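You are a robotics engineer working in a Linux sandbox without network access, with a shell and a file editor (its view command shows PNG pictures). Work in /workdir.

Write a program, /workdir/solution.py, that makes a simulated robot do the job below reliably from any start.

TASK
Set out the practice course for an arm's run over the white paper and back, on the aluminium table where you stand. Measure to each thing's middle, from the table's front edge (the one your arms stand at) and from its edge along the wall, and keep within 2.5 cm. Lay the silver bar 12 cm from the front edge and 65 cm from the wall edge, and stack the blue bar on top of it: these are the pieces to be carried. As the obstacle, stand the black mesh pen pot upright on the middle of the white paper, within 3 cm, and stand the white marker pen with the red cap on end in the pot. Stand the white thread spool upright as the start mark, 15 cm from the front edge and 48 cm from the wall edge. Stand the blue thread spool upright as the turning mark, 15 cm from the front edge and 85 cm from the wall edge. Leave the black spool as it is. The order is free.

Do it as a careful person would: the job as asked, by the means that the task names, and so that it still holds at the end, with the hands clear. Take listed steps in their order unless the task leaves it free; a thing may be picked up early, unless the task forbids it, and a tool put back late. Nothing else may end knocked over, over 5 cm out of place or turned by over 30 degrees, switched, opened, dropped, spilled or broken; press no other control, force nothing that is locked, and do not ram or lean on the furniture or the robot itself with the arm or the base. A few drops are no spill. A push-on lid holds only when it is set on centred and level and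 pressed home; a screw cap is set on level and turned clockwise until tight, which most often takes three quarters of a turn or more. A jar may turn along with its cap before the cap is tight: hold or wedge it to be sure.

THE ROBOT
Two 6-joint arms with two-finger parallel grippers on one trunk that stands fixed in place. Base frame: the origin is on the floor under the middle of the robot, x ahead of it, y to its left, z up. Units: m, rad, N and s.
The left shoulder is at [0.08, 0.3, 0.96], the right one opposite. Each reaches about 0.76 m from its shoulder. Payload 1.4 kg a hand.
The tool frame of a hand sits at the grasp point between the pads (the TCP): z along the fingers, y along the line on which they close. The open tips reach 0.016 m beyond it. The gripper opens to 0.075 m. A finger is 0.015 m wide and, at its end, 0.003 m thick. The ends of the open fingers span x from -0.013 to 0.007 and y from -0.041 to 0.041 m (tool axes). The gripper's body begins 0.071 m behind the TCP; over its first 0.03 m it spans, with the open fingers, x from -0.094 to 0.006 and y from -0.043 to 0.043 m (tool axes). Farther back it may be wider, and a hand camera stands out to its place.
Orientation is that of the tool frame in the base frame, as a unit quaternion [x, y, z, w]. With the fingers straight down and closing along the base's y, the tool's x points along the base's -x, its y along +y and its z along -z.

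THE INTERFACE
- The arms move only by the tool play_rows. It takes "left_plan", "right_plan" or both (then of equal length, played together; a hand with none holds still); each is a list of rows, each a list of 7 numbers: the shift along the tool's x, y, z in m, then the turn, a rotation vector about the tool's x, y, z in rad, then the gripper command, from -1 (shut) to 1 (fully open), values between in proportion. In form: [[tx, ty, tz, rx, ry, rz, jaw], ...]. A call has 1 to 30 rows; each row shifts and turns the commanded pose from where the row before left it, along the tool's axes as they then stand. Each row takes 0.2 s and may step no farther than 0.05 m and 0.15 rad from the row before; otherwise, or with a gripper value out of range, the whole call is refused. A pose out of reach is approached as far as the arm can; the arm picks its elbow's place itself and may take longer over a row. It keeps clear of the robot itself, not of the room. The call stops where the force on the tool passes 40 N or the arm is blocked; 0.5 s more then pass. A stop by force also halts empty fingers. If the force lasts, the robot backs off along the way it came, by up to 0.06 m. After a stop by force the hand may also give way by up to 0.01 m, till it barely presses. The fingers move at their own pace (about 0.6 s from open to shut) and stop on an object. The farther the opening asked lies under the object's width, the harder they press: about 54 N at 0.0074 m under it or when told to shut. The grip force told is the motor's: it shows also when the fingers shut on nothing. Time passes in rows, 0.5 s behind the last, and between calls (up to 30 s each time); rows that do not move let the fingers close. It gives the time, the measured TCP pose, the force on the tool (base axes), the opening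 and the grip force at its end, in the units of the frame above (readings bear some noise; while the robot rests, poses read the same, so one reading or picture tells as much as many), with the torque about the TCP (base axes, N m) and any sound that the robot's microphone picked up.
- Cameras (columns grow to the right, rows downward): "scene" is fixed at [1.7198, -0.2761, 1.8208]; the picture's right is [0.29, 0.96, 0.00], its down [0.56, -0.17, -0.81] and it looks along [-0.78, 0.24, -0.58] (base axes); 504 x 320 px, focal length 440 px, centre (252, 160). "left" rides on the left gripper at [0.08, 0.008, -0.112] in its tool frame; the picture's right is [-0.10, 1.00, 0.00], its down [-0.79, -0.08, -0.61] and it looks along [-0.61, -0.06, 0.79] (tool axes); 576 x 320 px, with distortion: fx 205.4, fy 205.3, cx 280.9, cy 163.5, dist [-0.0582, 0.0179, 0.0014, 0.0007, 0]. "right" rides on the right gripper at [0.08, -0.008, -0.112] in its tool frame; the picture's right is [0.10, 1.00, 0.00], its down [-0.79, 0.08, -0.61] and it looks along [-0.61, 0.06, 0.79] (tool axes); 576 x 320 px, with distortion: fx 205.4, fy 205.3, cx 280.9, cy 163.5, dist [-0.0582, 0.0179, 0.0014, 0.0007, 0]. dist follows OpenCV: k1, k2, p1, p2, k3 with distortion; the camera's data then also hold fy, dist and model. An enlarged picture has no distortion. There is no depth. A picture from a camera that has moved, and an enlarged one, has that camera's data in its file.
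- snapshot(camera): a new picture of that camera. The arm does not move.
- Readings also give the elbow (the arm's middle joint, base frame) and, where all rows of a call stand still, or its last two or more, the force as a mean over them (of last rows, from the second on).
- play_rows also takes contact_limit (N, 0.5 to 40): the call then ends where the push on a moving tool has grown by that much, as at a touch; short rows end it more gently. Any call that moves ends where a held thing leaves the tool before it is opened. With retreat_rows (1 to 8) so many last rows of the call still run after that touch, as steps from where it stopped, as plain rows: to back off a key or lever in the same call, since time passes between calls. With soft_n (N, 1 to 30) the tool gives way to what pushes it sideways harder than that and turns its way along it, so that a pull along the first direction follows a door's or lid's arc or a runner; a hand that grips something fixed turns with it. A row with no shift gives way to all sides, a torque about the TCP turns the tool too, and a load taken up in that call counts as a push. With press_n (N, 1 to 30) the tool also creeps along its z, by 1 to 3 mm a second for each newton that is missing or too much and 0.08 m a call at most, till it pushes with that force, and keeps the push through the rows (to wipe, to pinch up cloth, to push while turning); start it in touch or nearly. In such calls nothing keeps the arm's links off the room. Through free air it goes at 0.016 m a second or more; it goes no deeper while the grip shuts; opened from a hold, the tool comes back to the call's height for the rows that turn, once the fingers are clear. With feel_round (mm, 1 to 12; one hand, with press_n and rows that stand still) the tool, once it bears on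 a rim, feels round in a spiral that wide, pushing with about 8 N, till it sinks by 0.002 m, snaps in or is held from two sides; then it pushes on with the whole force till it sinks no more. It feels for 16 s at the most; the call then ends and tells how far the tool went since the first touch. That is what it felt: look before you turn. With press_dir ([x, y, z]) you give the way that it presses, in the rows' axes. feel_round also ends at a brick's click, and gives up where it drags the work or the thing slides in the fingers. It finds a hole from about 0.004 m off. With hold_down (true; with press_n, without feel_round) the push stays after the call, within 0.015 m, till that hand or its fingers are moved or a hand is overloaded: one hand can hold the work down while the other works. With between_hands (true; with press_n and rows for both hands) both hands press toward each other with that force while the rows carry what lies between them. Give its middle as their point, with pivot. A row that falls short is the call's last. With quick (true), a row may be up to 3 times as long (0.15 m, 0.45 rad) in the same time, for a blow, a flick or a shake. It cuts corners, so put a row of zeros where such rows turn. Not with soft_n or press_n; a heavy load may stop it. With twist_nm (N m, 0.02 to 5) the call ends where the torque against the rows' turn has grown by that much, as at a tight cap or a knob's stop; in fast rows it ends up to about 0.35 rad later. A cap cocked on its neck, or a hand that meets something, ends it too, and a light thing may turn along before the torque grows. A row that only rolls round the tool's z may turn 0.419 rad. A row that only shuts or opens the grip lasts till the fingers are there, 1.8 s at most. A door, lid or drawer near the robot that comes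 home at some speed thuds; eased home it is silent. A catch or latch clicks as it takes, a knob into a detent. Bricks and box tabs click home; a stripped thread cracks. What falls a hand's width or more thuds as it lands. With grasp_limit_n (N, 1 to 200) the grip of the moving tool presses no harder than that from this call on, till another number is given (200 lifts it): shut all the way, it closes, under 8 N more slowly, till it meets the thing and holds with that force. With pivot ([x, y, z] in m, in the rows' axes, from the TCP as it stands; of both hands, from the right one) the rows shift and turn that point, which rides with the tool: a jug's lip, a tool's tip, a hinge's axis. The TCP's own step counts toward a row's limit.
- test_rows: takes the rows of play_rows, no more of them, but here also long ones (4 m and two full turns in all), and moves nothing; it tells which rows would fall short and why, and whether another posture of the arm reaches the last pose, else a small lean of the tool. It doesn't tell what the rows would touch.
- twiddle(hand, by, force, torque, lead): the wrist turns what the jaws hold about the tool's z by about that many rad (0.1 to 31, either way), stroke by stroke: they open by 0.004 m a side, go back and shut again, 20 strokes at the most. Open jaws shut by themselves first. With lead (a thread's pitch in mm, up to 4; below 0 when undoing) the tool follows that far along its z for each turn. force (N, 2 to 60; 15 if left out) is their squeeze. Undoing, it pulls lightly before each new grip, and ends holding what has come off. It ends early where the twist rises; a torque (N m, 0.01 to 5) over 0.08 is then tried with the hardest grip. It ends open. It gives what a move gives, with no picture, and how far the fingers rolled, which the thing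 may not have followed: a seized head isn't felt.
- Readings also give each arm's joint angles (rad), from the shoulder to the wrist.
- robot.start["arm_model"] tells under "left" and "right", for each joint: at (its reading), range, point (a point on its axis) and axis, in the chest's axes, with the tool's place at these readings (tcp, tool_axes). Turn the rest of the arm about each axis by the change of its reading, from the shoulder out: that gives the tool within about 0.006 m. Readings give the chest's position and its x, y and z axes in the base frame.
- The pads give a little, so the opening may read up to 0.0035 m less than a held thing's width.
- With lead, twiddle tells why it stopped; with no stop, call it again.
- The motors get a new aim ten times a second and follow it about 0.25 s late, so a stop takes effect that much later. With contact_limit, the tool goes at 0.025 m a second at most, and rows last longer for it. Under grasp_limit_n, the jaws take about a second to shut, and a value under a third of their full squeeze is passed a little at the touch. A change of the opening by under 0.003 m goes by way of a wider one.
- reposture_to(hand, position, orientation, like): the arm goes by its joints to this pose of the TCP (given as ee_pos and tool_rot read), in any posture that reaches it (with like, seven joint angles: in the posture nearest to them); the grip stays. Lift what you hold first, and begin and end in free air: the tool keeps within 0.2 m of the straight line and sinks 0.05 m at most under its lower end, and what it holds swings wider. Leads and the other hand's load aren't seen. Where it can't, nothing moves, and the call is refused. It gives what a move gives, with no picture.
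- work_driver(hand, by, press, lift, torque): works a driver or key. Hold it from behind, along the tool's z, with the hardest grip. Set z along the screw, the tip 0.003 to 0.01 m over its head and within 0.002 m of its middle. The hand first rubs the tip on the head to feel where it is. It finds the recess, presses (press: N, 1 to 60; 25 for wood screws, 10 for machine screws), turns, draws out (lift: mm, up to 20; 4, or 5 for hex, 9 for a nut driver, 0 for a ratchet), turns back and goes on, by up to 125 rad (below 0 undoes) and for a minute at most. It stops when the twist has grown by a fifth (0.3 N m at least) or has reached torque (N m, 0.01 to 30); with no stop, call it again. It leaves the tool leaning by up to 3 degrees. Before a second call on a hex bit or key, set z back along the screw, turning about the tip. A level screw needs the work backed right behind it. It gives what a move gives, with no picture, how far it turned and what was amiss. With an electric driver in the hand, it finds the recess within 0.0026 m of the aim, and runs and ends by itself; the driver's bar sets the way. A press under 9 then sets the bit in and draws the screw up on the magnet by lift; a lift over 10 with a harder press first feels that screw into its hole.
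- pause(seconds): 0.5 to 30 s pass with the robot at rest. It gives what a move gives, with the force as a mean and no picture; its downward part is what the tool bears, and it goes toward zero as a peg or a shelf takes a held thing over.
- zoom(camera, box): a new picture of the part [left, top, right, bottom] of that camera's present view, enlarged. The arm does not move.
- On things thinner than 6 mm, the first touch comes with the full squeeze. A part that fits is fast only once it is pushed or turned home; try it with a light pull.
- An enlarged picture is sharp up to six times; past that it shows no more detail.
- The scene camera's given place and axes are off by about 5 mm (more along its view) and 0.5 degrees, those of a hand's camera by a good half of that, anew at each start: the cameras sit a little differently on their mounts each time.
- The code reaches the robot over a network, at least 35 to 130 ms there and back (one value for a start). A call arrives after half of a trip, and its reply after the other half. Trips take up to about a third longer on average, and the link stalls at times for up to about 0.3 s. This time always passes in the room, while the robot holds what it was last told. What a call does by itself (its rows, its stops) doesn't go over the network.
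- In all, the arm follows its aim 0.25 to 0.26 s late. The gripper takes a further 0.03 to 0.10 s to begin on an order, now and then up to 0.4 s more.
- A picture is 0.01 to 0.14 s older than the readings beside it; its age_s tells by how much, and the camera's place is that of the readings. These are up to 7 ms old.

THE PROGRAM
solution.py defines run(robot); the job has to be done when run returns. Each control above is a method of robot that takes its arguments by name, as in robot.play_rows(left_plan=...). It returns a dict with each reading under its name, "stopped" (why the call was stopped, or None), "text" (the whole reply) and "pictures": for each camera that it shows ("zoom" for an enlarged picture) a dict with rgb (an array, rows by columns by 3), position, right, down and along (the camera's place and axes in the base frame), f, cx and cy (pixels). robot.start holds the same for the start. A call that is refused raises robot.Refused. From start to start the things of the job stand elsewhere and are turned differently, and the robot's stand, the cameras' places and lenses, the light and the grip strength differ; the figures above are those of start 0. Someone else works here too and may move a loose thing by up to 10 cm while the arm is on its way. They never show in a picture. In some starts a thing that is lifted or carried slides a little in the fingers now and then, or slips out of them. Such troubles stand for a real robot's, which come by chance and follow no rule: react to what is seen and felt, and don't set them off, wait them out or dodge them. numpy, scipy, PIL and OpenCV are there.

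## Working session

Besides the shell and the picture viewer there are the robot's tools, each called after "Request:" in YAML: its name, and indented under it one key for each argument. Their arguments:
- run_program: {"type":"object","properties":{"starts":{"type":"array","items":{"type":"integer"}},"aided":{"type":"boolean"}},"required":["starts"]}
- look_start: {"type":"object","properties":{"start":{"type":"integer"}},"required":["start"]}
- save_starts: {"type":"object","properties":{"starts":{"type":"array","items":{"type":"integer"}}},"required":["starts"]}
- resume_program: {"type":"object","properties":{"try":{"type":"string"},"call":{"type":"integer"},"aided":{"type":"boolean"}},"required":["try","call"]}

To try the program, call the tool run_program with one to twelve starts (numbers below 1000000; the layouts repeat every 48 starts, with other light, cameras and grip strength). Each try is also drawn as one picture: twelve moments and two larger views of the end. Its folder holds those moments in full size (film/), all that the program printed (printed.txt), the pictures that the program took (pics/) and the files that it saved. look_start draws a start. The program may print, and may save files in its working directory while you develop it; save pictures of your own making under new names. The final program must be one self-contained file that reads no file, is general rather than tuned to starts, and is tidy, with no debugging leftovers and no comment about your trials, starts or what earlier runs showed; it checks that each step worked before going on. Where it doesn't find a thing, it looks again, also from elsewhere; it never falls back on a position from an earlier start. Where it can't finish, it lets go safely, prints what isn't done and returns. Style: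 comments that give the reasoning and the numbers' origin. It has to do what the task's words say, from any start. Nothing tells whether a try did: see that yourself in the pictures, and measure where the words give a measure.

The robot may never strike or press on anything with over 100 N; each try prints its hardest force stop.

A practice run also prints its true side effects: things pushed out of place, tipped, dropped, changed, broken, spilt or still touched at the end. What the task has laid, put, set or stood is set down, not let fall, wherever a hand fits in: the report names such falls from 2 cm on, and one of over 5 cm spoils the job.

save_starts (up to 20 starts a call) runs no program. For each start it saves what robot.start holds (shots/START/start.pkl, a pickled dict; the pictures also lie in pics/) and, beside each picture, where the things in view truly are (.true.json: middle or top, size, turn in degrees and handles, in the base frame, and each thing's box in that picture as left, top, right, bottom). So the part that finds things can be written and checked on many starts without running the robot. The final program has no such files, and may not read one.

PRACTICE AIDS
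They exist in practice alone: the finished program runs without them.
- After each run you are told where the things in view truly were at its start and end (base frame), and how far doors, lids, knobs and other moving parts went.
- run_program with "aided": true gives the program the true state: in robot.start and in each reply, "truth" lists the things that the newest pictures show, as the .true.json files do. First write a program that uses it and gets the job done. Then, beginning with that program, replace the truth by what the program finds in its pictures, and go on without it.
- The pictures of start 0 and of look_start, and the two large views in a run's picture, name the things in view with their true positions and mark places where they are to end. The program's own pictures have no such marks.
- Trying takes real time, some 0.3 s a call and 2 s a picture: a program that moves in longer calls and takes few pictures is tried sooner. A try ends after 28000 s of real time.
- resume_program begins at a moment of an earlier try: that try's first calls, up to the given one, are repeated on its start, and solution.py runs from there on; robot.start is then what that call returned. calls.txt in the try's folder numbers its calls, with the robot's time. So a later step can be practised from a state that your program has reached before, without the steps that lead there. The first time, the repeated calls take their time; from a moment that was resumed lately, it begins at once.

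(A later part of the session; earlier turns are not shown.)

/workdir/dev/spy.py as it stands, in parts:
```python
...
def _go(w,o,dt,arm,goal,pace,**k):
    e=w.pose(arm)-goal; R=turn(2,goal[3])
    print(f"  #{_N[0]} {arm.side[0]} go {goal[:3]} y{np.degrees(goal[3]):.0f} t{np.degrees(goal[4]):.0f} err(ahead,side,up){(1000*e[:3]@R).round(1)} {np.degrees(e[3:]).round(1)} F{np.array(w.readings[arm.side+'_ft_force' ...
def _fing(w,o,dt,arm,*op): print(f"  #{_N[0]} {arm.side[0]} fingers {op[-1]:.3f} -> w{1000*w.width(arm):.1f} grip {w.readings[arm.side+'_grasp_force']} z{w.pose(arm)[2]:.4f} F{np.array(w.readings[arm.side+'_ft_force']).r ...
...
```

Request:
run_program:
  starts: [340,341,344,345,352,357,365,342]
  aided: true

```text
start 340: the program ran to its end; ended at 674 s after 461 calls; force stops 0; side effects: none; picture: runs/029_start340/film.png
truly, at the start (base frame, m): raw aluminium bar middle [0.679, 0.007, 0.863], turned -87.0 degrees; aluminium table top top [0.822, 0.046, 0.85], turned -90.0 degrees; finished anodised bar middle [0.558, 0.302, 0.862], turned 63.0 degrees; pen pot middle [0.724, -0.278, 0.899], turned 180.0 degrees; sheet of paper middle [0.668, 0.002, 0.85]; marker pen middle [0.396, 0.226, 0.859], turned -64.0 degrees; part-used thread spool middle [0.409, -0.186, 0.895], turned -156.0 degrees; part-used thread spool middle [0.476, -0.367, 0.895], turned -55.0 degrees; thread spool middle [0.597, 0.395, 0.895], turned -90.0 degrees; computer plug middle [0.38, -0.65, 0.838], turned -90.0 degrees
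truly, at the end (base frame, m): raw aluminium bar middle [0.431, -0.004, 0.862], turned -91.0 degrees; aluminium table top top [0.822, 0.046, 0.85], turned -90.0 degrees; finished anodised bar middle [0.558, 0.302, 0.862], turned 63.0 degrees; pen pot middle [0.667, -0.009, 0.899], turned -85.0 degrees; sheet of paper middle [0.668, -0.014, 0.85]; marker pen middle [0.396, 0.226, 0.859], turned -64.0 degrees; part-used thread spool middle [0.409, -0.186, 0.895], turned -156.0 degrees; part-used thread spool middle [0.476, -0.367, 0.895], turned -55.0 degrees; computer plug middle [0.38, -0.65, 0.838], turned -90.0 degrees
truly, parts that move: main switch turns from 0 (shut) to 90 (open) degrees: 90 at the start, 90 to 90 on the way, 90 at the end
Not in place: blue bar, white spool, pot, blue spool, marker

start 341: the program ran to its end; ended at 626 s after 497 calls; force stops 0; side effects: paper was pushed out of place; picture: runs/029_start341/film.png
truly, at the start (base frame, m): raw aluminium bar middle [0.676, 0.01, 0.863], turned -87.0 degrees; aluminium table top top [0.822, 0.046, 0.85], turned -90.0 degrees; finished anodised bar middle [0.575, 0.304, 0.862], turned 111.0 degrees; pen pot middle [0.643, -0.212, 0.899], turned -178.0 degrees; sheet of paper middle [0.668, 0.002, 0.85]; marker pen middle [0.427, 0.14, 0.859], turned 58.0 degrees; part-used thread spool middle [0.423, -0.143, 0.895], turned -49.0 degrees; part-used thread spool middle [0.442, -0.267, 0.895], turned -46.0 degrees; thread spool middle [0.597, 0.395, 0.895], turned -90.0 degrees; computer plug middle [0.38, -0.65, 0.838], turned -90.0 degrees
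truly, at the end (base frame, m): raw aluminium bar middle [0.436, -0.001, 0.862], turned -91.0 degrees; aluminium table top top [0.822, 0.046, 0.85], turned -90.0 degrees; finished anodised bar middle [0.575, 0.304, 0.862], turned 111.0 degrees; pen pot middle [0.59, 0.063, 0.899], turned -150.0 degrees; sheet of paper middle [0.588, 0.063, 0.85]; marker pen middle [0.428, 0.139, 0.859], turned 57.0 degrees; part-used thread spool middle [0.423, -0.143, 0.895], turned -49.0 degrees; part-used thread spool middle [0.442, -0.267, 0.895], turned -46.0 degrees; computer plug middle [0.38, -0.65, 0.838], turned -90.0 degrees
truly, parts that move: main switch turns from 0 (shut) to 90 (open) degrees: 90 at the start, 90 to 90 on the way, 90 at the end
Not in place: blue bar, white spool, pot, blue spool, marker

start 344: the program ran to its end; ended at 675 s after 480 calls; force stops 0; side effects: paper was pushed out of place; picture: runs/029_start344/film.png
truly, at the start (base frame, m): raw aluminium bar middle [0.666, 0.099, 0.863], turned -87.0 degrees; aluminium table top top [0.822, 0.146, 0.85], turned -90.0 degrees; finished anodised bar middle [0.607, 0.369, 0.862], turned -19.0 degrees; pen pot middle [0.597, -0.18, 0.899], turned 0.0 degrees; sheet of paper middle [0.668, 0.102, 0.85]; marker pen middle [0.435, 0.181, 0.859], turned 158.0 degrees; part-used thread spool middle [0.396, -0.024, 0.895], turned -109.0 degrees; part-used thread spool middle [0.444, -0.296, 0.895], turned 43.0 degrees; thread spool middle [0.597, 0.495, 0.895], turned -90.0 degrees; power lead middle [0.586, -0.551, 0.836]; keyboard lead middle [0.624, -0.603, 0.82]
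truly, at the end (base frame, m): raw aluminium bar middle [0.432, 0.095, 0.862], turned -89.0 degrees; aluminium table top top [0.822, 0.146, 0.85], turned -90.0 degrees; finished anodised bar middle [0.607, 0.369, 0.862], turned -19.0 degrees; pen pot middle [0.619, 0.075, 0.899], turned 66.0 degrees; sheet of paper middle [0.62, 0.07, 0.85]; marker pen middle [0.435, 0.181, 0.859], turned 157.0 degrees; part-used thread spool middle [0.396, -0.024, 0.895], turned -109.0 degrees; part-used thread spool middle [0.444, -0.296, 0.895], turned 43.0 degrees; computer plug middle [0.38, -0.55, 0.838], turned -90.0 degrees
truly, parts that move: main switch turns from 0 (shut) to 90 (open) degrees: 90 at the start, 90 to 90 on the way, 90 at the end
Not in place: blue bar, white spool, pot, blue spool, marker

start 345: the program ran to its end; ended at 668 s after 464 calls; force stops 0; side effects: paper was pushed out of place; picture: runs/029_start345/film.png
truly, at the start (base frame, m): raw aluminium bar middle [0.669, 0.098, 0.863], turned -87.0 degrees; aluminium table top top [0.822, 0.146, 0.85], turned -90.0 degrees; finished anodised bar middle [0.595, 0.355, 0.862], turned -77.0 degrees; pen pot middle [0.7, -0.131, 0.899], turned 107.0 degrees; sheet of paper middle [0.668, 0.102, 0.85]; marker pen middle [0.483, 0.167, 0.859], turned 19.0 degrees; part-used thread spool middle [0.405, -0.078, 0.895], turned -13.0 degrees; part-used thread spool middle [0.463, -0.167, 0.895], turned -42.0 degrees; computer plug middle [0.38, -0.55, 0.838], turned -90.0 degrees; thread spool middle [0.597, 0.495, 0.895], turned -90.0 degrees; power lead middle [0.586, -0.551, 0.836]; keyboard lead middle [0.624, -0.603, 0.82]
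truly, at the end (base frame, m): raw aluminium bar middle [0.432, 0.098, 0.862], turned -91.0 degrees; aluminium table top top [0.822, 0.146, 0.85], turned -90.0 degrees; finished anodised bar middle [0.595, 0.355, 0.862], turned -77.0 degrees; pen pot middle [0.606, 0.096, 0.899], turned 91.0 degrees; sheet of paper middle [0.611, 0.088, 0.85]; marker pen middle [0.48, 0.172, 0.859], turned 24.0 degrees; part-used thread spool middle [0.405, -0.078, 0.895], turned -13.0 degrees; part-used thread spool middle [0.463, -0.167, 0.895], turned -42.0 degrees; computer plug middle [0.38, -0.55, 0.838], turned -90.0 degrees
truly, parts that move: main switch turns from 0 (shut) to 90 (open) degrees: 90 at the start, 90 to 90 on the way, 90 at the end
Not in place: blue bar, white spool, pot, blue spool, marker

start 352: the program ran to its end; ended at 765 s after 588 calls; force stops 0; side effects: paper was pushed out of place; picture: runs/029_start352/film.png
truly, at the start (base frame, m): raw aluminium bar middle [0.677, 0.098, 0.863], turned -87.0 degrees; aluminium table top top [0.822, 0.146, 0.85], turned -90.0 degrees; finished anodised bar middle [0.554, 0.348, 0.862], turned -81.0 degrees; pen pot middle [0.722, -0.127, 0.899], turned 179.0 degrees; sheet of paper middle [0.668, 0.102, 0.85]; marker pen middle [0.47, 0.139, 0.859], turned -160.0 degrees; part-used thread spool middle [0.431, -0.091, 0.895], turned 133.0 degrees; part-used thread spool middle [0.46, -0.337, 0.895], turned -115.0 degrees; computer plug middle [0.38, -0.55, 0.838], turned -90.0 degrees; thread spool middle [0.597, 0.495, 0.895], turned -90.0 degrees; main switch middle [0.22, 0.58, 0.748], turned to 90.0 degrees (shut 0.0, open 90.0); power lead middle [0.586, -0.551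, 0.836]; keyboard lead middle [0.624, -0.603, 0.82]
truly, at the end (base frame, m): raw aluminium bar middle [0.43, 0.098, 0.862], turned -90.0 degrees; aluminium table top top [0.822, 0.146, 0.85], turned -90.0 degrees; finished anodised bar middle [0.554, 0.348, 0.862], turned -81.0 degrees; pen pot middle [0.625, 0.065, 0.899], turned -145.0 degrees; sheet of paper middle [0.622, 0.071, 0.85]; marker pen middle [0.431, 0.417, 0.859], turned 23.0 degrees; part-used thread spool middle [0.431, -0.091, 0.895], turned 133.0 degrees; part-used thread spool middle [0.46, -0.337, 0.895], turned -115.0 degrees; computer plug middle [0.38, -0.55, 0.838], turned -90.0 degrees; main switch middle [0.22, 0.58, 0.748], turned to 90.0 degrees (shut 0.0, open 90.0)
truly, parts that move: main switch turns from 0 (shut) to 90 (open) degrees: 90 at the start, 90 to 90 on the way, 90 at the end
Not in place: blue bar, white spool, pot, blue spool, marker

start 357: the program ran to its end; ended at 675 s after 459 calls; force stops 0; side effects: paper was pushed out of place; picture: runs/029_start357/film.png
truly, at the start (base frame, m): raw aluminium bar middle [0.676, 0.06, 0.863], turned -87.0 degrees; aluminium table top top [0.822, 0.096, 0.85], turned -90.0 degrees; finished anodised bar middle [0.618, 0.3, 0.862], turned -158.0 degrees; pen pot middle [0.693, -0.241, 0.899], turned 81.0 degrees; sheet of paper middle [0.668, 0.052, 0.85]; marker pen middle [0.432, 0.245, 0.859], turned 164.0 degrees; part-used thread spool middle [0.396, -0.072, 0.895], turned -42.0 degrees; part-used thread spool middle [0.463, -0.376, 0.895], turned 75.0 degrees; thread spool middle [0.597, 0.445, 0.895], turned -90.0 degrees; computer plug middle [0.38, -0.6, 0.838], turned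 -90.0 degrees; power lead middle [0.586, -0.601, 0.836]
truly, at the end (base frame, m): raw aluminium bar middle [0.433, 0.043, 0.862], turned -90.0 degrees; aluminium table top top [0.822, 0.096, 0.85], turned -90.0 degrees; finished anodised bar middle [0.618, 0.3, 0.862], turned -158.0 degrees; pen pot middle [0.622, 0.035, 0.899], turned 101.0 degrees; sheet of paper middle [0.615, 0.035, 0.85]; marker pen middle [0.432, 0.245, 0.859], turned 164.0 degrees; part-used thread spool middle [0.396, -0.072, 0.895], turned -42.0 degrees; part-used thread spool middle [0.463, -0.376, 0.895], turned 75.0 degrees; computer plug middle [0.38, -0.6, 0.838], turned -90.0 degrees; thread spool middle [0.597, 0.445, 0.895], turned -90.0 degrees
truly, parts that move: main switch turns from 0 (shut) to 90 (open) degrees: 90 at the start, 90 to 90 on the way, 90 at the end
Not in place: blue bar, white spool, pot, blue spool, marker

start 365: the program ran to its end; ended at 670 s after 496 calls; force stops 0; side effects: none; picture: runs/029_start365/film.png
truly, at the start (base frame, m): raw aluminium bar middle [0.665, 0.049, 0.863], turned -87.0 degrees; aluminium table top top [0.822, 0.096, 0.85], turned -90.0 degrees; finished anodised bar middle [0.592, 0.272, 0.862], turned 58.0 degrees; pen pot middle [0.604, -0.2, 0.899], turned 179.0 degrees; sheet of paper middle [0.668, 0.052, 0.85]; marker pen middle [0.419, 0.142, 0.859], turned 32.0 degrees; part-used thread spool middle [0.422, -0.067, 0.895], turned -139.0 degrees; part-used thread spool middle [0.48, -0.215, 0.895], turned -43.0 degrees; thread spool middle [0.597, 0.445, 0.895], turned -90.0 degrees; power lead middle [0.586, -0.601, 0.836]; keyboard lead middle [0.624, -0.653, 0.82]
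truly, at the end (base frame, m): raw aluminium bar middle [0.431, 0.042, 0.862], turned -90.0 degrees; aluminium table top top [0.822, 0.096, 0.85], turned -90.0 degrees; finished anodised bar middle [0.592, 0.272, 0.862], turned 58.0 degrees; pen pot middle [0.638, 0.066, 0.899], turned 159.0 degrees; sheet of paper middle [0.634, 0.064, 0.85]; marker pen middle [0.419, 0.142, 0.859], turned 32.0 degrees; part-used thread spool middle [0.422, -0.067, 0.895], turned -139.0 degrees; part-used thread spool middle [0.48, -0.215, 0.895], turned -43.0 degrees; computer plug middle [0.38, -0.6, 0.838], turned -90.0 degrees
truly, parts that move: main switch turns from 0 (shut) to 90 (open) degrees: 90 at the start, 90 to 90 on the way, 90 at the end
Not in place: blue bar, white spool, pot, blue spool, marker

start 342: the program ran to its end; ended at 692 s after 450 calls; force stops 0; side effects: paper was pushed out of place; pen pot was let fall 4 cm into its place; picture: runs/029_start342/film.png
truly, at the start (base frame, m): raw aluminium bar middle [0.663, 0.104, 0.863], turned -88.0 degrees; aluminium table top top [0.822, 0.146, 0.85], turned -90.0 degrees; finished anodised bar middle [0.608, 0.304, 0.862], turned 141.0 degrees; pen pot middle [0.681, -0.122, 0.899], turned -6.0 degrees; sheet of paper middle [0.668, 0.102, 0.85]; marker pen middle [0.473, 0.206, 0.859], turned -91.0 degrees; part-used thread spool middle [0.411, -0.128, 0.895], turned 35.0 degrees; part-used thread spool middle [0.467, -0.346, 0.895], turned -102.0 degrees; computer plug middle [0.38, -0.55, 0.838], turned -90.0 degrees; thread spool middle [0.597, 0.495, 0.895], turned -90.0 degrees; power lead middle [0.586, -0.551, 0.836]; keyboard lead middle [0.624, -0.603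, 0.82]
truly, at the end (base frame, m): raw aluminium bar middle [0.434, 0.095, 0.862], turned -89.0 degrees; aluminium table top top [0.822, 0.146, 0.85], turned -90.0 degrees; finished anodised bar middle [0.608, 0.304, 0.862], turned 141.0 degrees; pen pot middle [0.71, 0.037, 0.899], turned -5.0 degrees; sheet of paper middle [0.693, 0.02, 0.85]; marker pen middle [0.473, 0.206, 0.859], turned -91.0 degrees; part-used thread spool middle [0.411, -0.128, 0.895], turned 35.0 degrees; part-used thread spool middle [0.467, -0.346, 0.895], turned -102.0 degrees; computer plug middle [0.38, -0.55, 0.838], turned -90.0 degrees
truly, parts that move: main switch turns from 0 (shut) to 90 (open) degrees: 90 at the start, 90 to 90 on the way, 90 at the end
Not in place: blue bar, white spool, pot, blue spool, marker
```

```bash
cd /workdir; for r in runs/029_*; do echo == $r; grep -E "#CYC|#hitch|#skip|#out|toppled|Trace" $r/dbg.txt | cut -c1-150 | sed 's/#CYC [0-9]* //'; done
```

```text
== runs/029_start340
R6 r60/60 w5.9 low1 z5 t6 sink1 first(-1,-4)t0p(-2,-7) open(0,0)t0p(0,0)
R9 r60/60 w7.0 low-2 z9 t10 sink-3 first(-1,-6)t0p(-1,-10) open(-1,0)t0p(0,0)
R6 r60/60 w4.9 low0 z2 t7 sink-0 first(-1,-6)t0p(-2,-8) open(0,0)t0p(0,0)
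R9 r60/60 w5.1 low1 z7 t12 sink0 first(-4,-8)t0p(-2,-15) open(0,0)t0p(0,0)
R6 r60/60 w7.6 low-0 z6 t6 sink-0 first(-3,-3)t0p(-4,-5) open(0,0)t0p(0,0)
R9 r60/60 w4.9 low-1 z4 t10 sink0 first(-3,-8)t0p(-2,-16) open(0,0)t0p(0,0)
R6 r65/65 w8.4 low-1 z6 t6 sink-1 first(-1,-4)t0p(-2,-6) open(0,0)t0p(0,0)
R9 r60/60 w7.0 low-3 z11 t11 sink-3 first(0,-8)t0p(1,-10) open(0,0)t0p(0,0)
R6 r60/60 w5.4 low-0 z1 t7 sink0 first(-2,-6)t0p(-3,-5) open(0,0)t0p(0,0)
R9 r60/60 w6.8 low-0 z7 t9 sink-4 first(-2,-6)t0p(-2,-8) open(0,0)t0p(0,0)
R6 r60/60 w6.9 low1 z4 t6 sink-0 first(-2,-3)t0p(-1,-3) open(0,0)t0p(0,0)
#hitch the right arm was stopped: stopped in row 2 (right hand): the held thing left the tool; the commanded pose is now the measured one
R6 r60/60 w6.6 low-1 z9 t7 sink0 first(0,-5)t0p(-2,-8) open(0,0)t0p(0,0)
R9 r60/60 w7.6 low-4 z12 t10 sink0 first(-3,-7)t0p(-4,-11) open(0,0)t0p(0,0)
== runs/029_start341
R6 r55/55 w7.2 low-1 z11 t6 sink0 first(-1,-4)t0p(-1,-4) open(0,0)t0p(0,0)
R9 r55/55 w6.7 low0 z12 t11 sink-2 first(-2,-7)t0p(-1,-8) open(0,0)t0p(0,0)
R6 r55/55 w5.7 low-0 z7 t8 sink2 first(0,-4)t0p(0,-7) open(0,0)t0p(0,0)
R9 r55/55 w7.0 low-0 z12 t10 sink0 first(-3,-6)t0p(-4,-10) open(0,-1)t0p(0,0)
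R6 r55/55 w7.1 low-3 z13 t7 sink-6 first(-4,-5)t0p(-4,-5) open(0,0)t0p(0,0)
R9 r55/55 w6.4 low-2 z9 t9 sink-1 first(-2,0)t10p(-2,-5) open(-3,-4)t0p(-5,-8)
R6 r55/55 w6.6 low-2 z12 t9 sink-3 first(2,-3)t6p(-2,-1) open(-2,-1)t0p(-4,-5)
R9 r55/55 w6.5 low-3 z15 t11 sink1 first(-2,-5)t3p(-5,-11) open(0,-1)t0p(-1,-2)
R6 r50/50 w6.6 low17 z10 t6 sink4 first(4,2)t0p(3,-5) open(0,0)t0p(0,0)
R9 r50/50 w8.4 low-4 z19 t9 sink-5 first(-3,-4)t0p(-3,-8) open(0,0)t0p(0,0)
R6 r50/50 w7.2 low0 z12 t5 sink-3 first(-3,-4)t0p(-4,-8) open(0,0)t0p(0,0)
R9 r50/50 w8.4 low4 z7 t10 sink-7 first(0,-7)t0p(0,-9) open(0,0)t0p(0,0)
R6 r50/50 w8.1 low-2 z16 t8 sink-1 first(-1,-4)t0p(0,-5) open(0,0)t0p(0,0)
R9 r50/50 w6.3 low-1 z16 t11 sink-4 first(1,-1)t10p(-1,-1) open(-3,1)t0p(-2,-5)
== runs/029_start342
#hitch the right arm was stopped: stopped in row 3 (right hand): the held thing left the tool; the commanded pose is now the measured one
R9 r72/72 w7.0 low-3 z8 t10 sink1 first(-3,-6)t0p(-3,-9) open(0,0)t0p(0,0)
R6 r72/72 w4.7 low-3 z1 t7 sink-2 first(-1,-1)t3p(-1,-3) open(0,-4)t0p(-1,-4)
#hitch the right arm was stopped: stopped in row 1 (right hand): the held thing left the tool; the commanded pose is now the measured one
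R6 r72/72 w5.0 low0 z2 t8 sink-1 first(-2,-5)t0p(-2,-7) open(0,1)t0p(0,0)
R9 r72/72 w2.7 low-3 z3 t11 sink-2 first(2,-8)t0p(2,-16) open(0,0)t0p(0,0)
R6 r70/70 w3.5 low1 z1 t7 sink1 first(-2,-4)t0p(-5,-8) open(0,0)t0p(0,0)
R9 r70/70 w6.0 low-3 z7 t10 sink2 first(-2,-7)t0p(-5,-14) open(0,0)t0p(0,0)
R6 r70/70 w4.4 low-5 z3 t9 sink0 first(1,-5)t0p(1,-6) open(0,0)t0p(0,0)
#hitch the right arm was stopped: stopped in row 16 (right hand): the held thing left the tool; the commanded pose is now the measured one
R6 r70/70 w6.3 low-4 z6 t9 sink2 first(-2,-4)t0p(-3,-9) open(0,0)t0p(0,0)
R9 r65/65 w3.8 low-0 z5 t12 sink-2 first(1,0)t10p(0,-1) open(-1,-5)t0p(-2,-12)
#hitch the right arm was stopped: stopped in row 1 (right hand): the held thing left the tool; the commanded pose is now the measured one
R9 r65/65 w5.9 low19 z11 t17 sink12 first(17,9)t0p(4,1) open(0,0)t0p(0,0)
== runs/029_start344
R6 r72/72 w5.3 low2 z2 t10 sink1 first(-3,-6)t0p(-6,-7) open(0,0)t0p(0,0)
R9 r72/72 w4.7 low-0 z3 t9 sink-2 first(-2,-7)t0p(-2,-13) open(0,0)t0p(0,0)
R6 r70/70 w4.0 low-2 z1 t6 sink5 first(2,-2)t0p(0,-5) open(0,0)t0p(0,0)
R9 r68/68 w5.0 low-0 z4 t11 sink0 first(0,-8)t0p(0,-12) open(0,0)t0p(0,0)
R6 r65/65 w5.6 low3 z3 t9 sink2 first(0,-6)t0p(-4,-9) open(0,0)t0p(0,0)
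R9 r68/68 w1.9 low1 z-2 t8 sink2 first(1,-4)t0p(-1,-7) open(0,0)t0p(0,0)
R6 r65/65 w6.2 low0 z6 t9 sink2 first(-1,-6)t0p(-1,-14) open(0,0)t0p(0,0)
R9 r65/65 w5.8 low0 z7 t10 sink-1 first(-1,-1)t6p(-1,-3) open(0,-2)t0p(-1,-4)
R6 r65/65 w8.6 low-7 z8 t6 sink-0 first(-2,-3)t0p(-2,-2) open(0,0)t0p(0,0)
R9 r60/60 w6.3 low-4 z12 t11 sink-3 first(-1,-2)t8p(0,-4) open(-2,-5)t0p(-3,-8)
R6 r60/60 w6.2 low-1 z8 t7 sink1 first(-2,-3)t0p(-1,-4) open(0,0)t0p(0,0)
R9 r60/60 w5.4 low-2 z6 t11 sink-2 first(-1,-8)t0p(-1,-13) open(0,0)t0p(0,0)
R6 r60/60 w5.9 low-1 z7 t7 sink-0 first(-2,-5)t0p(-2,-7) open(0,0)t0p(0,0)
R9 r55/55 w6.9 low-0 z12 t10 sink-1 first(-3,-6)t1p(-2,-9) open(0,0)t0p(0,0)
== runs/029_start345
#hitch the right arm stays 0.013 m off its aim
#hitch the right arm stays 0.013 m off its aim
R6 r72/72 w5.9 low-3 z2 t7 sink3 first(0,-4)t0p(-3,-8) open(0,0)t0p(0,0)
R9 r72/72 w6.4 low-0 z4 t10 sink1 first(-3,-6)t0p(-4,-11) open(0,0)t0p(0,0)
R6 r70/70 w8.5 low-2 z5 t7 sink1 first(-1,-4)t0p(-1,-6) open(0,0)t0p(0,0)
R9 r65/65 w6.1 low-1 z6 t11 sink1 first(-1,-7)t0p(-3,-15) open(0,0)t0p(1,1)
R6 r65/65 w8.9 low-3 z7 t7 sink-0 first(-3,-4)t0p(-1,-5) open(0,0)t0p(0,0)
R9 r65/65 w7.0 low-1 z8 t10 sink3 first(0,-7)t0p(0,-4) open(0,0)t0p(0,0)
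R6 r60/60 w4.6 low2 z0 t8 sink-2 first(-5,-6)t0p(-5,-6) open(0,0)t0p(0,0)
R9 r60/60 w6.4 low-1 z9 t12 sink-2 first(0,-1)t9p(0,-2) open(-1,4)t0p(-3,-2)
R6 r60/60 w6.9 low0 z5 t6 sink0 first(0,-2)t0p(-2,-2) open(0,0)t0p(0,0)
R9 r60/60 w5.5 low-1 z4 t9 sink-4 first(-2,-1)t6p(1,-3) open(-1,0)t0p(-1,-4)
R6 r60/60 w6.5 low1 z6 t8 sink-1 first(0,-1)t4p(-2,-5) open(-2,-2)t0p(-3,-4)
R9 r60/60 w8.3 low-1 z9 t10 sink-3 first(0,-5)t0p(0,-5) open(0,0)t0p(0,0)
== runs/029_start352
#hitch the left arm was stopped: stopped in row 2 (left hand): the held thing left the tool; the commanded pose is now the measured one
R6 r72/72 w7.6 low0 z3 t8 sink1 first(-3,-4)t0p(-6,-7) open(0,0)t0p(0,0)
R9 r70/70 w7.4 low-3 z7 t11 sink-0 first(0,-2)t6p(-1,-4) open(-1,-4)t0p(-3,-8)
R6 r68/68 w5.3 low-2 z-0 t7 sink-0 first(0,-6)t0p(-1,-8) open(0,0)t0p(0,0)
R9 r68/68 w7.5 low-4 z7 t9 sink-0 first(-1,-6)t0p(-1,-10) open(0,0)t0p(0,0)
R6 r68/68 w6.4 low-1 z4 t8 sink0 first(0,-5)t0p(0,-7) open(0,0)t0p(0,0)
R9 r68/68 w5.3 low-3 z3 t11 sink1 first(1,1)t11p(0,0) open(0,-8)t0p(-1,-14)
R6 r68/68 w5.5 low1 z2 t9 sink0 first(2,-2)t7p(-1,-2) open(-3,-4)t0p(-4,-7)
R9 r70/70 w6.0 low-2 z5 t10 sink4 first(-2,-6)t0p(-7,-15) open(-1,-1)t0p(1,1)
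R6 r65/65 w5.6 low-0 z3 t7 sink0 first(0,-5)t0p(1,-9) open(0,0)t0p(0,0)
R9 r65/65 w6.1 low1 z6 t10 sink-0 first(0,0)t9p(0,-1) open(-3,-4)t0p(-6,-10)
R6 r65/65 w8.1 low18 z5 t7 sink4 first(-2,3)t0p(1,-1) open(0,0)t0p(0,0)
R9 r60/60 w4.8 low-1 z5 t11 sink-5 first(-2,-1)t9p(-1,-4) open(-1,1)t0p(-2,-3)
R6 r60/60 w7.3 low-2 z9 t7 sink1 first(-1,-5)t0p(-2,-9) open(0,0)t0p(0,0)
R9 r60/60 w6.2 low0 z8 t11 sink-0 first(-1,-6)t1p(0,-11) open(0,0)t0p(0,0)
== runs/029_start357
R6 r68/68 w5.2 low0 z3 t8 sink0 first(-2,-6)t0p(-1,-8) open(0,0)t0p(0,0)
R9 r65/65 w7.1 low-1 z8 t8 sink4 first(1,-4)t0p(0,-6) open(0,0)t0p(0,0)
R6 r65/65 w6.4 low-5 z9 t10 sink1 first(-3,-5)t0p(-9,-11) open(0,0)t0p(0,0)
R9 r65/65 w6.2 low1 z6 t10 sink1 first(-4,-6)t0p(-6,-13) open(0,0)t0p(0,0)
R6 r60/60 w6.2 low-0 z6 t5 sink1 first(2,-3)t0p(0,-4) open(3,-2)t0p(1,1)
R9 r60/60 w7.4 low-10 z14 t11 sink-3 first(1,1)t10p(-1,-1) open(-4,-5)t0p(-4,-12)
R6 r55/55 w6.4 low1 z9 t7 sink-0 first(-3,-5)t0p(-2,-7) open(0,0)t0p(0,0)
R9 r55/55 w6.4 low-0 z13 t13 sink-2 first(-2,-1)t9p(-2,-3) open(-3,-3)t0p(-5,-10)
R6 r55/55 w6.9 low-3 z8 t6 sink-3 first(-1,-4)t0p(-1,-6) open(1,-1)t0p(0,0)
R9 r55/55 w6.1 low-1 z11 t9 sink-3 first(-2,-5)t3p(-2,-6) open(-1,-2)t0p(-2,-2)
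R6 r55/55 w7.0 low-1 z12 t7 sink0 first(-2,-6)t0p(-4,-9) open(0,0)t0p(0,0)
R9 r55/55 w5.6 low0 z8 t11 sink0 first(-2,-1)t9p(-1,-2) open(-1,-1)t0p(-3,-4)
R6 r55/55 w9.7 low-7 z18 t6 sink1 first(1,-3)t0p(1,-9) open(0,0)t0p(0,0)
R9 r50/50 w5.9 low-3 z20 t13 sink-1 first(-2,0)t10p(-2,-2) open(-2,-3)t0p(-6,-7)
== runs/029_start365
R6 r70/70 w6.5 low-3 z7 t9 sink4 first(-2,-5)t0p(-9,-5) open(0,0)t0p(0,0)
R9 r65/65 w6.9 low0 z8 t10 sink1 first(1,-6)t0p(-1,-13) open(0,0)t0p(0,0)
R6 r65/65 w5.8 low-2 z5 t8 sink0 first(-1,-6)t0p(0,-8) open(0,0)t0p(0,0)
R9 r65/65 w6.0 low-1 z9 t11 sink1 first(0,-3)t5p(-1,-9) open(-1,-2)t0p(-3,-5)
R6 r65/65 w6.1 low1 z6 t8 sink3 first(0,-5)t0p(-1,-7) open(0,0)t0p(0,0)
R9 r65/65 w3.5 low-1 z5 t11 sink-3 first(0,-2)t8p(-1,-4) open(-3,-1)t0p(-2,-5)
R6 r65/65 w6.8 low-2 z9 t8 sink-2 first(-2,-5)t0p(-4,-11) open(-1,1)t0p(0,0)
R9 r60/60 w6.6 low-4 z12 t12 sink0 first(-1,-7)t1p(-3,-16) open(0,0)t0p(0,0)
R6 r60/60 w5.5 low-5 z7 t8 sink-1 first(-1,-7)t0p(-2,-9) open(0,0)t0p(0,0)
R9 r60/60 w6.0 low17 z10 t11 sink8 first(2,16)t0p(0,1) open(0,0)t0p(0,0)
R6 r60/60 w6.7 low0 z6 t6 sink1 first(1,-4)t0p(0,-6) open(0,0)t0p(0,0)
R9 r55/55 w5.9 low-2 z11 t12 sink-1 first(-1,-9)t0p(0,-12) open(0,0)t0p(0,0)
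R6 r65/65 w6.7 low1 z5 t7 sink0 first(-1,-4)t0p(-4,-4) open(0,0)t0p(0,0)
R9 r65/65 w6.3 low0 z7 t10 sink1 first(1,-6)t0p(-2,-7) open(0,0)t0p(0,0)
```

```bash
cd /workdir; for r in 341 365 352 342; do grep -B9 -E "LOWERED 1[5-9]" runs/029_start$r/dbg.txt | cut -c1-130 | sed 's/err(ahead,side,up)//' ; echo; done; grep -B5 "#hitch" runs/029_start342/dbg.txt runs/029_start340/dbg.txt -h | cut -c1-150| sed 's/err(ahead,side,up)//'; grep -B5 "#hitch" runs/029_start345/dbg.txt -h | cut -c1-150| sed 's/err(ahead,side,up)//'
```

```text
  #334 r go [ 0.659 -0.016  0.942] y19 t50 [0.4 1.2 0.6] [-0.1  0.1] F[-9.1 -3.5 -0.7] w34.1 g0  
  #335 r fingers 0.000 -> w6.6 grip 52.9 z0.9436 F[-3.5 -1.2 -0.2]
  #336 r go [ 0.659 -0.016  0.97 ] y19 t52 [ -0.6  -0.5 -24.9] [-0. -2.] F[-2.3 -0.6 -3. ] w6.6 g53  
  #337 r go [ 0.659 -0.016  0.97 ] y19 t52 [-3.8 -1.1 -2.1] [ 0.1 -1.2] F[ 3.6  2.1 -2.4] w6.6 g53  
  #338 r go [ 0.654 -0.029  0.97 ] y14 t52 [-0.4  0.4 -0.4] [ 0.3 -0.2] F[8.9 4.4 0.8] w6.6 g53  
  #339 r go [ 0.654 -0.029  0.96 ] y14 t52 [ 0.8 -0.1  8.7] [0.1 1.1] F[5.  2.  0.9] w6.6 g53  
  #340 r go [ 0.655 -0.029  0.958] y14 t52 [-0.6  0.1  1.9] [0.1 0.5] F[-1.5 -0.3 -0.5] w6.6 g53  
  #341 r go [ 0.654 -0.029  0.95 ] y14 t51 [ 0.4 -0.3  8.4] [-0.1  1.1] F[-2.2 -0.8  0. ] w6.6 g53  
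  #342 r go [ 0.655 -0.03   0.964] y14 t52 [ 0.3  0.1 -4.5] [-0.1 -0.6] F[-0.1 -0.8 -0.1] w6.6 g53  
  #342 LOWERED 16.6

  #352 r fingers 0.000 -> w6.1 grip 60.5 z0.9457 F[-1.4 -0.4  0.9]
  #353 r go [0.648 0.033 0.974] y33 t62 [ -1.4  -0.5 -26.8] [-0.2 -2.5] F[14.5  6.8 -0.7] w6.0 g60  
  #354 r go [0.648 0.033 0.974] y33 t62 [-3.6  0.9 -9. ] [ 0.3 -1.8] F[-7.  -3.8 -4.7] w6.0 g61  
  #355 r go [0.648 0.033 0.974] y33 t62 [-0.4 -0.1  4.6] [-0.1  0.3] F[ 5.1  3.7 -1.9] w6.0 g60  
  #356 r go [0.649 0.015 0.974] y33 t62 [1.6 1.1 0.6] [-0.1  0.5] F[ 3.8  2.7 -1.5] w6.0 g60  
  #357 r go [0.649 0.015 0.965] y33 t62 [0.1 0.5 7.6] [0.3 1.1] F[8.2 4.9 0.1] w6.0 g60  
  #358 r go [0.649 0.015 0.962] y33 t62 [-1.   0.5  2.3] [-0.3  0.2] F[-6.4 -2.4 -3.2] w6.0 g60  
  #359 r go [0.649 0.015 0.954] y33 t61 [0.  0.6 8.3] [0.3 1.2] F[-7.9 -4.4 -2. ] w6.0 g60  
  #360 r go [0.649 0.015 0.968] y33 t62 [ 0.8 -0.4 -5.5] [-0.1 -0.1] F[-0.7  0.4  0. ] w6.0 g60  
  #360 LOWERED 16.7

  #466 r fingers 0.000 -> w8.2 grip 59.3 z0.9473 F[-2.4 -0.7  1.1]
  #467 r go [0.671 0.025 0.974] y31 t67 [ -0.1  -1.2 -26.1] [-0.  -2.3] F[-2.6 -0.6 -1.5] w8.2 g59  
  #468 r go [0.671 0.025 0.974] y31 t67 [-3.3 -0.  -6.1] [ 0.1 -1.6] F[ 6.7  3.7 -1.2] w8.1 g59  
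  #469 r go [0.671 0.025 0.974] y31 t67 [-0.8 -0.5 -0.8] [ 0.1 -0.2] F[10.7  5.7  0.1] w8.1 g59  
  #470 r go [0.662 0.014 0.974] y32 t67 [1.5 0.8 0.1] [-0.5  0.2] F[ 7.5  4.8 -0.2] w8.1 g59  
  #471 r go [0.662 0.014 0.964] y32 t67 [ 0.6 -0.3  8.4] [0.5 1.1] F[ 1.6  1.3 -0.8] w8.1 g59  
  #472 r go [0.663 0.014 0.963] y32 t67 [-1.3  0.1  4.2] [-0.1  0.3] F[-12.1  -4.9  -3. ] w8.1 g59  
  #473 r go [0.662 0.014 0.957] y32 t66 [-0.5  0.   7.3] [0.1 0.9] F[-3.  -1.3  0.3] w8.1 g59  
  #474 r go [0.662 0.014 0.971] y32 t67 [ 0.4 -0.8 -5.7] [-0.  -0.4] F[-5.3 -1.7 -1.3] w8.1 g60  
  #474 LOWERED 18.1

  #400 r fingers 0.000 -> w9.1 grip 56.8 z0.9422 F[ 6.8  2.8 -0.6]
  #401 r go [0.675 0.034 0.974] y35 t67 [ -5.4   2.  -23.4] [-0.  -3.6] F[-2.5 -0.9 -5. ] w5.9 g58  
  #402 r go [0.675 0.034 0.974] y35 t67 [-0.3  2.3  4.8] [0.2 0.3] F[16.2  7.6  0.1] w5.9 g57  
  #403 r go [0.654 0.058 0.974] y42 t67 [-0.5 -3.5 -0.9] [-0.4  0.3] F[ 5.6  2.5 -1.4] w5.9 g57  
  #404 r go [0.654 0.058 0.974] y42 t67 [ 0.5  0.7 -0.3] [0.1 0.4] F[ 3.4  1.8 -1.5] w5.9 g57  
  #405 r go [0.654 0.058 0.964] y42 t66 [-0.4  0.6  8.3] [0.2 0.8] F[ 6.7  2.2 -0.9] w5.9 g57  
  #406 r go [0.653 0.058 0.962] y42 t66 [ 0.1 -0.1  4.8] [-0.1  0.8] F[ 0.  -0.8 -0.3] w5.9 g56  
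  #407 r go [0.654 0.058 0.957] y42 t66 [-0.3  0.6  7.9] [-0.2  1.1] F[-3.8 -2.6 -0.7] w5.9 g57  
  #408 r go [0.653 0.058 0.972] y42 t68 [ 0.6 -0.1 -5.9] [ 0.2 -0.6] F[-2.1 -1.9 -2.4] w5.9 g57  
  #408 LOWERED 18.7

  #125 r go [0.689 0.071 0.95 ] y24 t72 [-0.4 -1.2 -0.8] [-0.1 -0.2] F[-9.6 -5.2 -0.5] w34.1 g0  
  #126 r fingers 0.000 -> w5.8 grip 57.3 z0.9509 F[-6.9 -3.4 -0.1]
  #127 r go [0.688 0.071 0.978] y24 t75 [ -1.5  -1.8 -25.8] [ 0.  -2.9] F[ 3.7  3.1 -1. ] w5.7 g56  
  #128 r go [0.688 0.071 0.978] y24 t75 [ -1.8  -1.  -13.8] [ 0.2 -1.5] F[ 2.2  0.6 -2.4] w7.5 g0  
  #129 r go [0.688 0.071 0.978] y24 t75 [-1.1 -0.9 -3.9] [ 0.2 -0.6] F[-0.5  0.4 -0.3] w0.3 g42 stopped in row 3 (right hand): the h
#hitch the right arm was stopped: stopped in row 3 (right hand): the held thing left the tool; the commanded pose is now the measured one
--
  #188 r go [0.691 0.057 0.978] y23 t75 [  0.8   0.7 -25.7] [ 0.1 -2.1] F[-3.9 -2.2 -2. ] w4.8 g57  
  #189 r go [0.691 0.057 0.978] y23 t75 [ -3.9  -0.7 -11.9] [ 0.2 -2.5] F[ 5.6  4.3 -2. ] w4.8 g57  
  #190 r go [0.691 0.057 0.978] y23 t75 [-1.5 -0.5 -0. ] [ 0.3 -0.3] F[ 8.7  5.7 -0.9] w4.8 g57  
  #191 r go [0.703 0.032 0.978] y32 t75 [ 1.9  1.7 12.1] [-0.2  2.3] F[-3.8 -1.6 -1.7] w0.0 g43  
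  #192 r go [0.703 0.032 0.978] y32 t75 [ 2.1  2.3 13. ] [-0.2  2.3] F[2.9 1.7 1.1] w0.0 g44 stopped in row 1 (right hand): the held
#hitch the right arm was stopped: stopped in row 1 (right hand): the held thing left the tool; the commanded pose is now the measured one
--
  #318 r go [0.679 0.035 0.95 ] y35 t68 [-0.2  0.5 -5. ] [ 0.2 -0.5] F[-13.7  -7.   -2. ] w34.5 g0  
  #319 r fingers 0.000 -> w6.4 grip 57.5 z0.9467 F[-2.4 -1.6  1. ]
  #320 r go [0.679 0.035 0.978] y35 t70 [ -1.3   1.4 -28. ] [ 0.1 -2.8] F[13.4  7.1 -0.7] w6.4 g57  
  #321 r go [0.679 0.035 0.978] y35 t70 [-2.6  0.2 -2.1] [ 0.  -0.8] F[ 4.4  2.6 -1.5] w6.4 g57  
  #322 r go [0.677 0.049 0.978] y25 t70 [ 1.4 -3.6 31.4] [-0.5  3.7] F[1.1 0.7 0.2] w0.1 g39 stopped in row 16 (right hand): the hel
#hitch the right arm was stopped: stopped in row 16 (right hand): the held thing left the tool; the commanded pose is now the measured one
--
  #379 r go [ 0.708 -0.022  0.95 ] y16 t68 [ 0.3 -0.2 -1.7] [ 0.  -0.1] F[-2.8 -2.   0.1] w33.8 g0  
  #380 r fingers 0.000 -> w5.5 grip 57.2 z0.9486 F[-5.  -3.6 -0.1]
  #381 r go [ 0.708 -0.022  0.978] y16 t70 [ -0.1  -0.3 -27.6] [ 0.  -2.4] F[ 8.4  3.4 -1.5] w5.5 g57  
  #382 r go [ 0.708 -0.022  0.978] y16 t70 [ 0.3 -0.2  6.8] [0.1 0.7] F[9.  3.7 0.6] w0.0 g44  
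  #383 r go [ 0.708 -0.022  0.978] y16 t70 [-0.1 -0.3  5.3] [0.  0.4] F[ 0.7 -0.2  0. ] w0.0 g44 stopped in row 1 (right hand): the 
#hitch the right arm was stopped: stopped in row 1 (right hand): the held thing left the tool; the commanded pose is now the measured one
--
  #364 r fingers 0.000 -> w5.8 grip 52.1 z0.9494 F[-8.  -4.4 -0.4]
  #365 r go [0.652 0.027 0.978] y36 t62 [ -0.5  -0.  -27.4] [ 0.1 -2.4] F[-6.7 -2.9 -2.2] w5.6 g53  
  #366 r go [0.652 0.027 0.978] y36 t62 [-4.   0.9 -6.8] [-0.1 -1.4] F[ 0.9 -0.2 -3.7] w5.6 g52  
  #367 r go [0.652 0.027 0.978] y36 t62 [1.5 0.4 7.9] [-0.2  1. ] F[ 0.4 -0.1 -2.4] w0.1 g40  
  #368 r go [0.652 0.027 0.978] y36 t62 [1.6 0.  8.4] [-0.2  1.1] F[-9.  -4.8 -2.4] w0.1 g40 stopped in row 2 (right hand): the held
#hitch the right arm was stopped: stopped in row 2 (right hand): the held thing left the tool; the commanded pose is now the measured one
  #140 r go [0.653 0.06  1.01 ] y24 t72 [-3.2  2.8  0.2] [ 0.2 -0.5] F[-9.1 -5.5 -0.7] w34.2 g0  
  #141 r go [0.677 0.071 0.974] y24 t72 [3.2 1.3 5.1] [0.  1.1] F[-11.4  -7.2  -1.2] w34.2 g0  
  #142 r go [0.677 0.071 0.974] y24 t72 [2.6 0.4 3. ] [-0.   0.6] F[-3.8 -1.8  0.5] w34.2 g0  
  #143 r go [0.677 0.071 0.974] y24 t72 [-0.6 -0.2 -7.1] [-0.  -1.1] F[-3.7 -0.5 -0.4] w34.2 g0  
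  #144 r go [0.677 0.071 0.974] y24 t72 [ -0.3  -0.7 -12.8] [ 0.4 -1.1] F[4.6 2.5 0.5] w34.2 g0  
#hitch the right arm stays 0.013 m off its aim
--
  #153 r go [0.653 0.06  1.01 ] y24 t72 [-2.   4.9  1.3] [ 0.2 -0.3] F[-13.4  -8.9  -2.1] w34.4 g0  
  #154 r go [0.677 0.071 0.974] y24 t72 [3.4 1.5 3.1] [0.1 0.8] F[-4.8 -2.4  0.3] w34.4 g0  
  #155 r go [0.677 0.071 0.974] y24 t72 [ -0.    0.1 -12.6] [ 0.1 -0.9] F[11.5  7.9  0.9] w34.4 g0  
  #156 r go [0.677 0.071 0.974] y24 t72 [-1.6 -0.9 -9.7] [ 0.1 -0.8] F[10.   6.5  0.2] w34.4 g0  
  #157 r go [0.677 0.071 0.974] y24 t72 [ 1.3 -0.2 12.5] [0.1 0.8] F[-4.3 -2.4 -0.5] w34.4 g0  
#hitch the right arm stays 0.013 m off its aim
```

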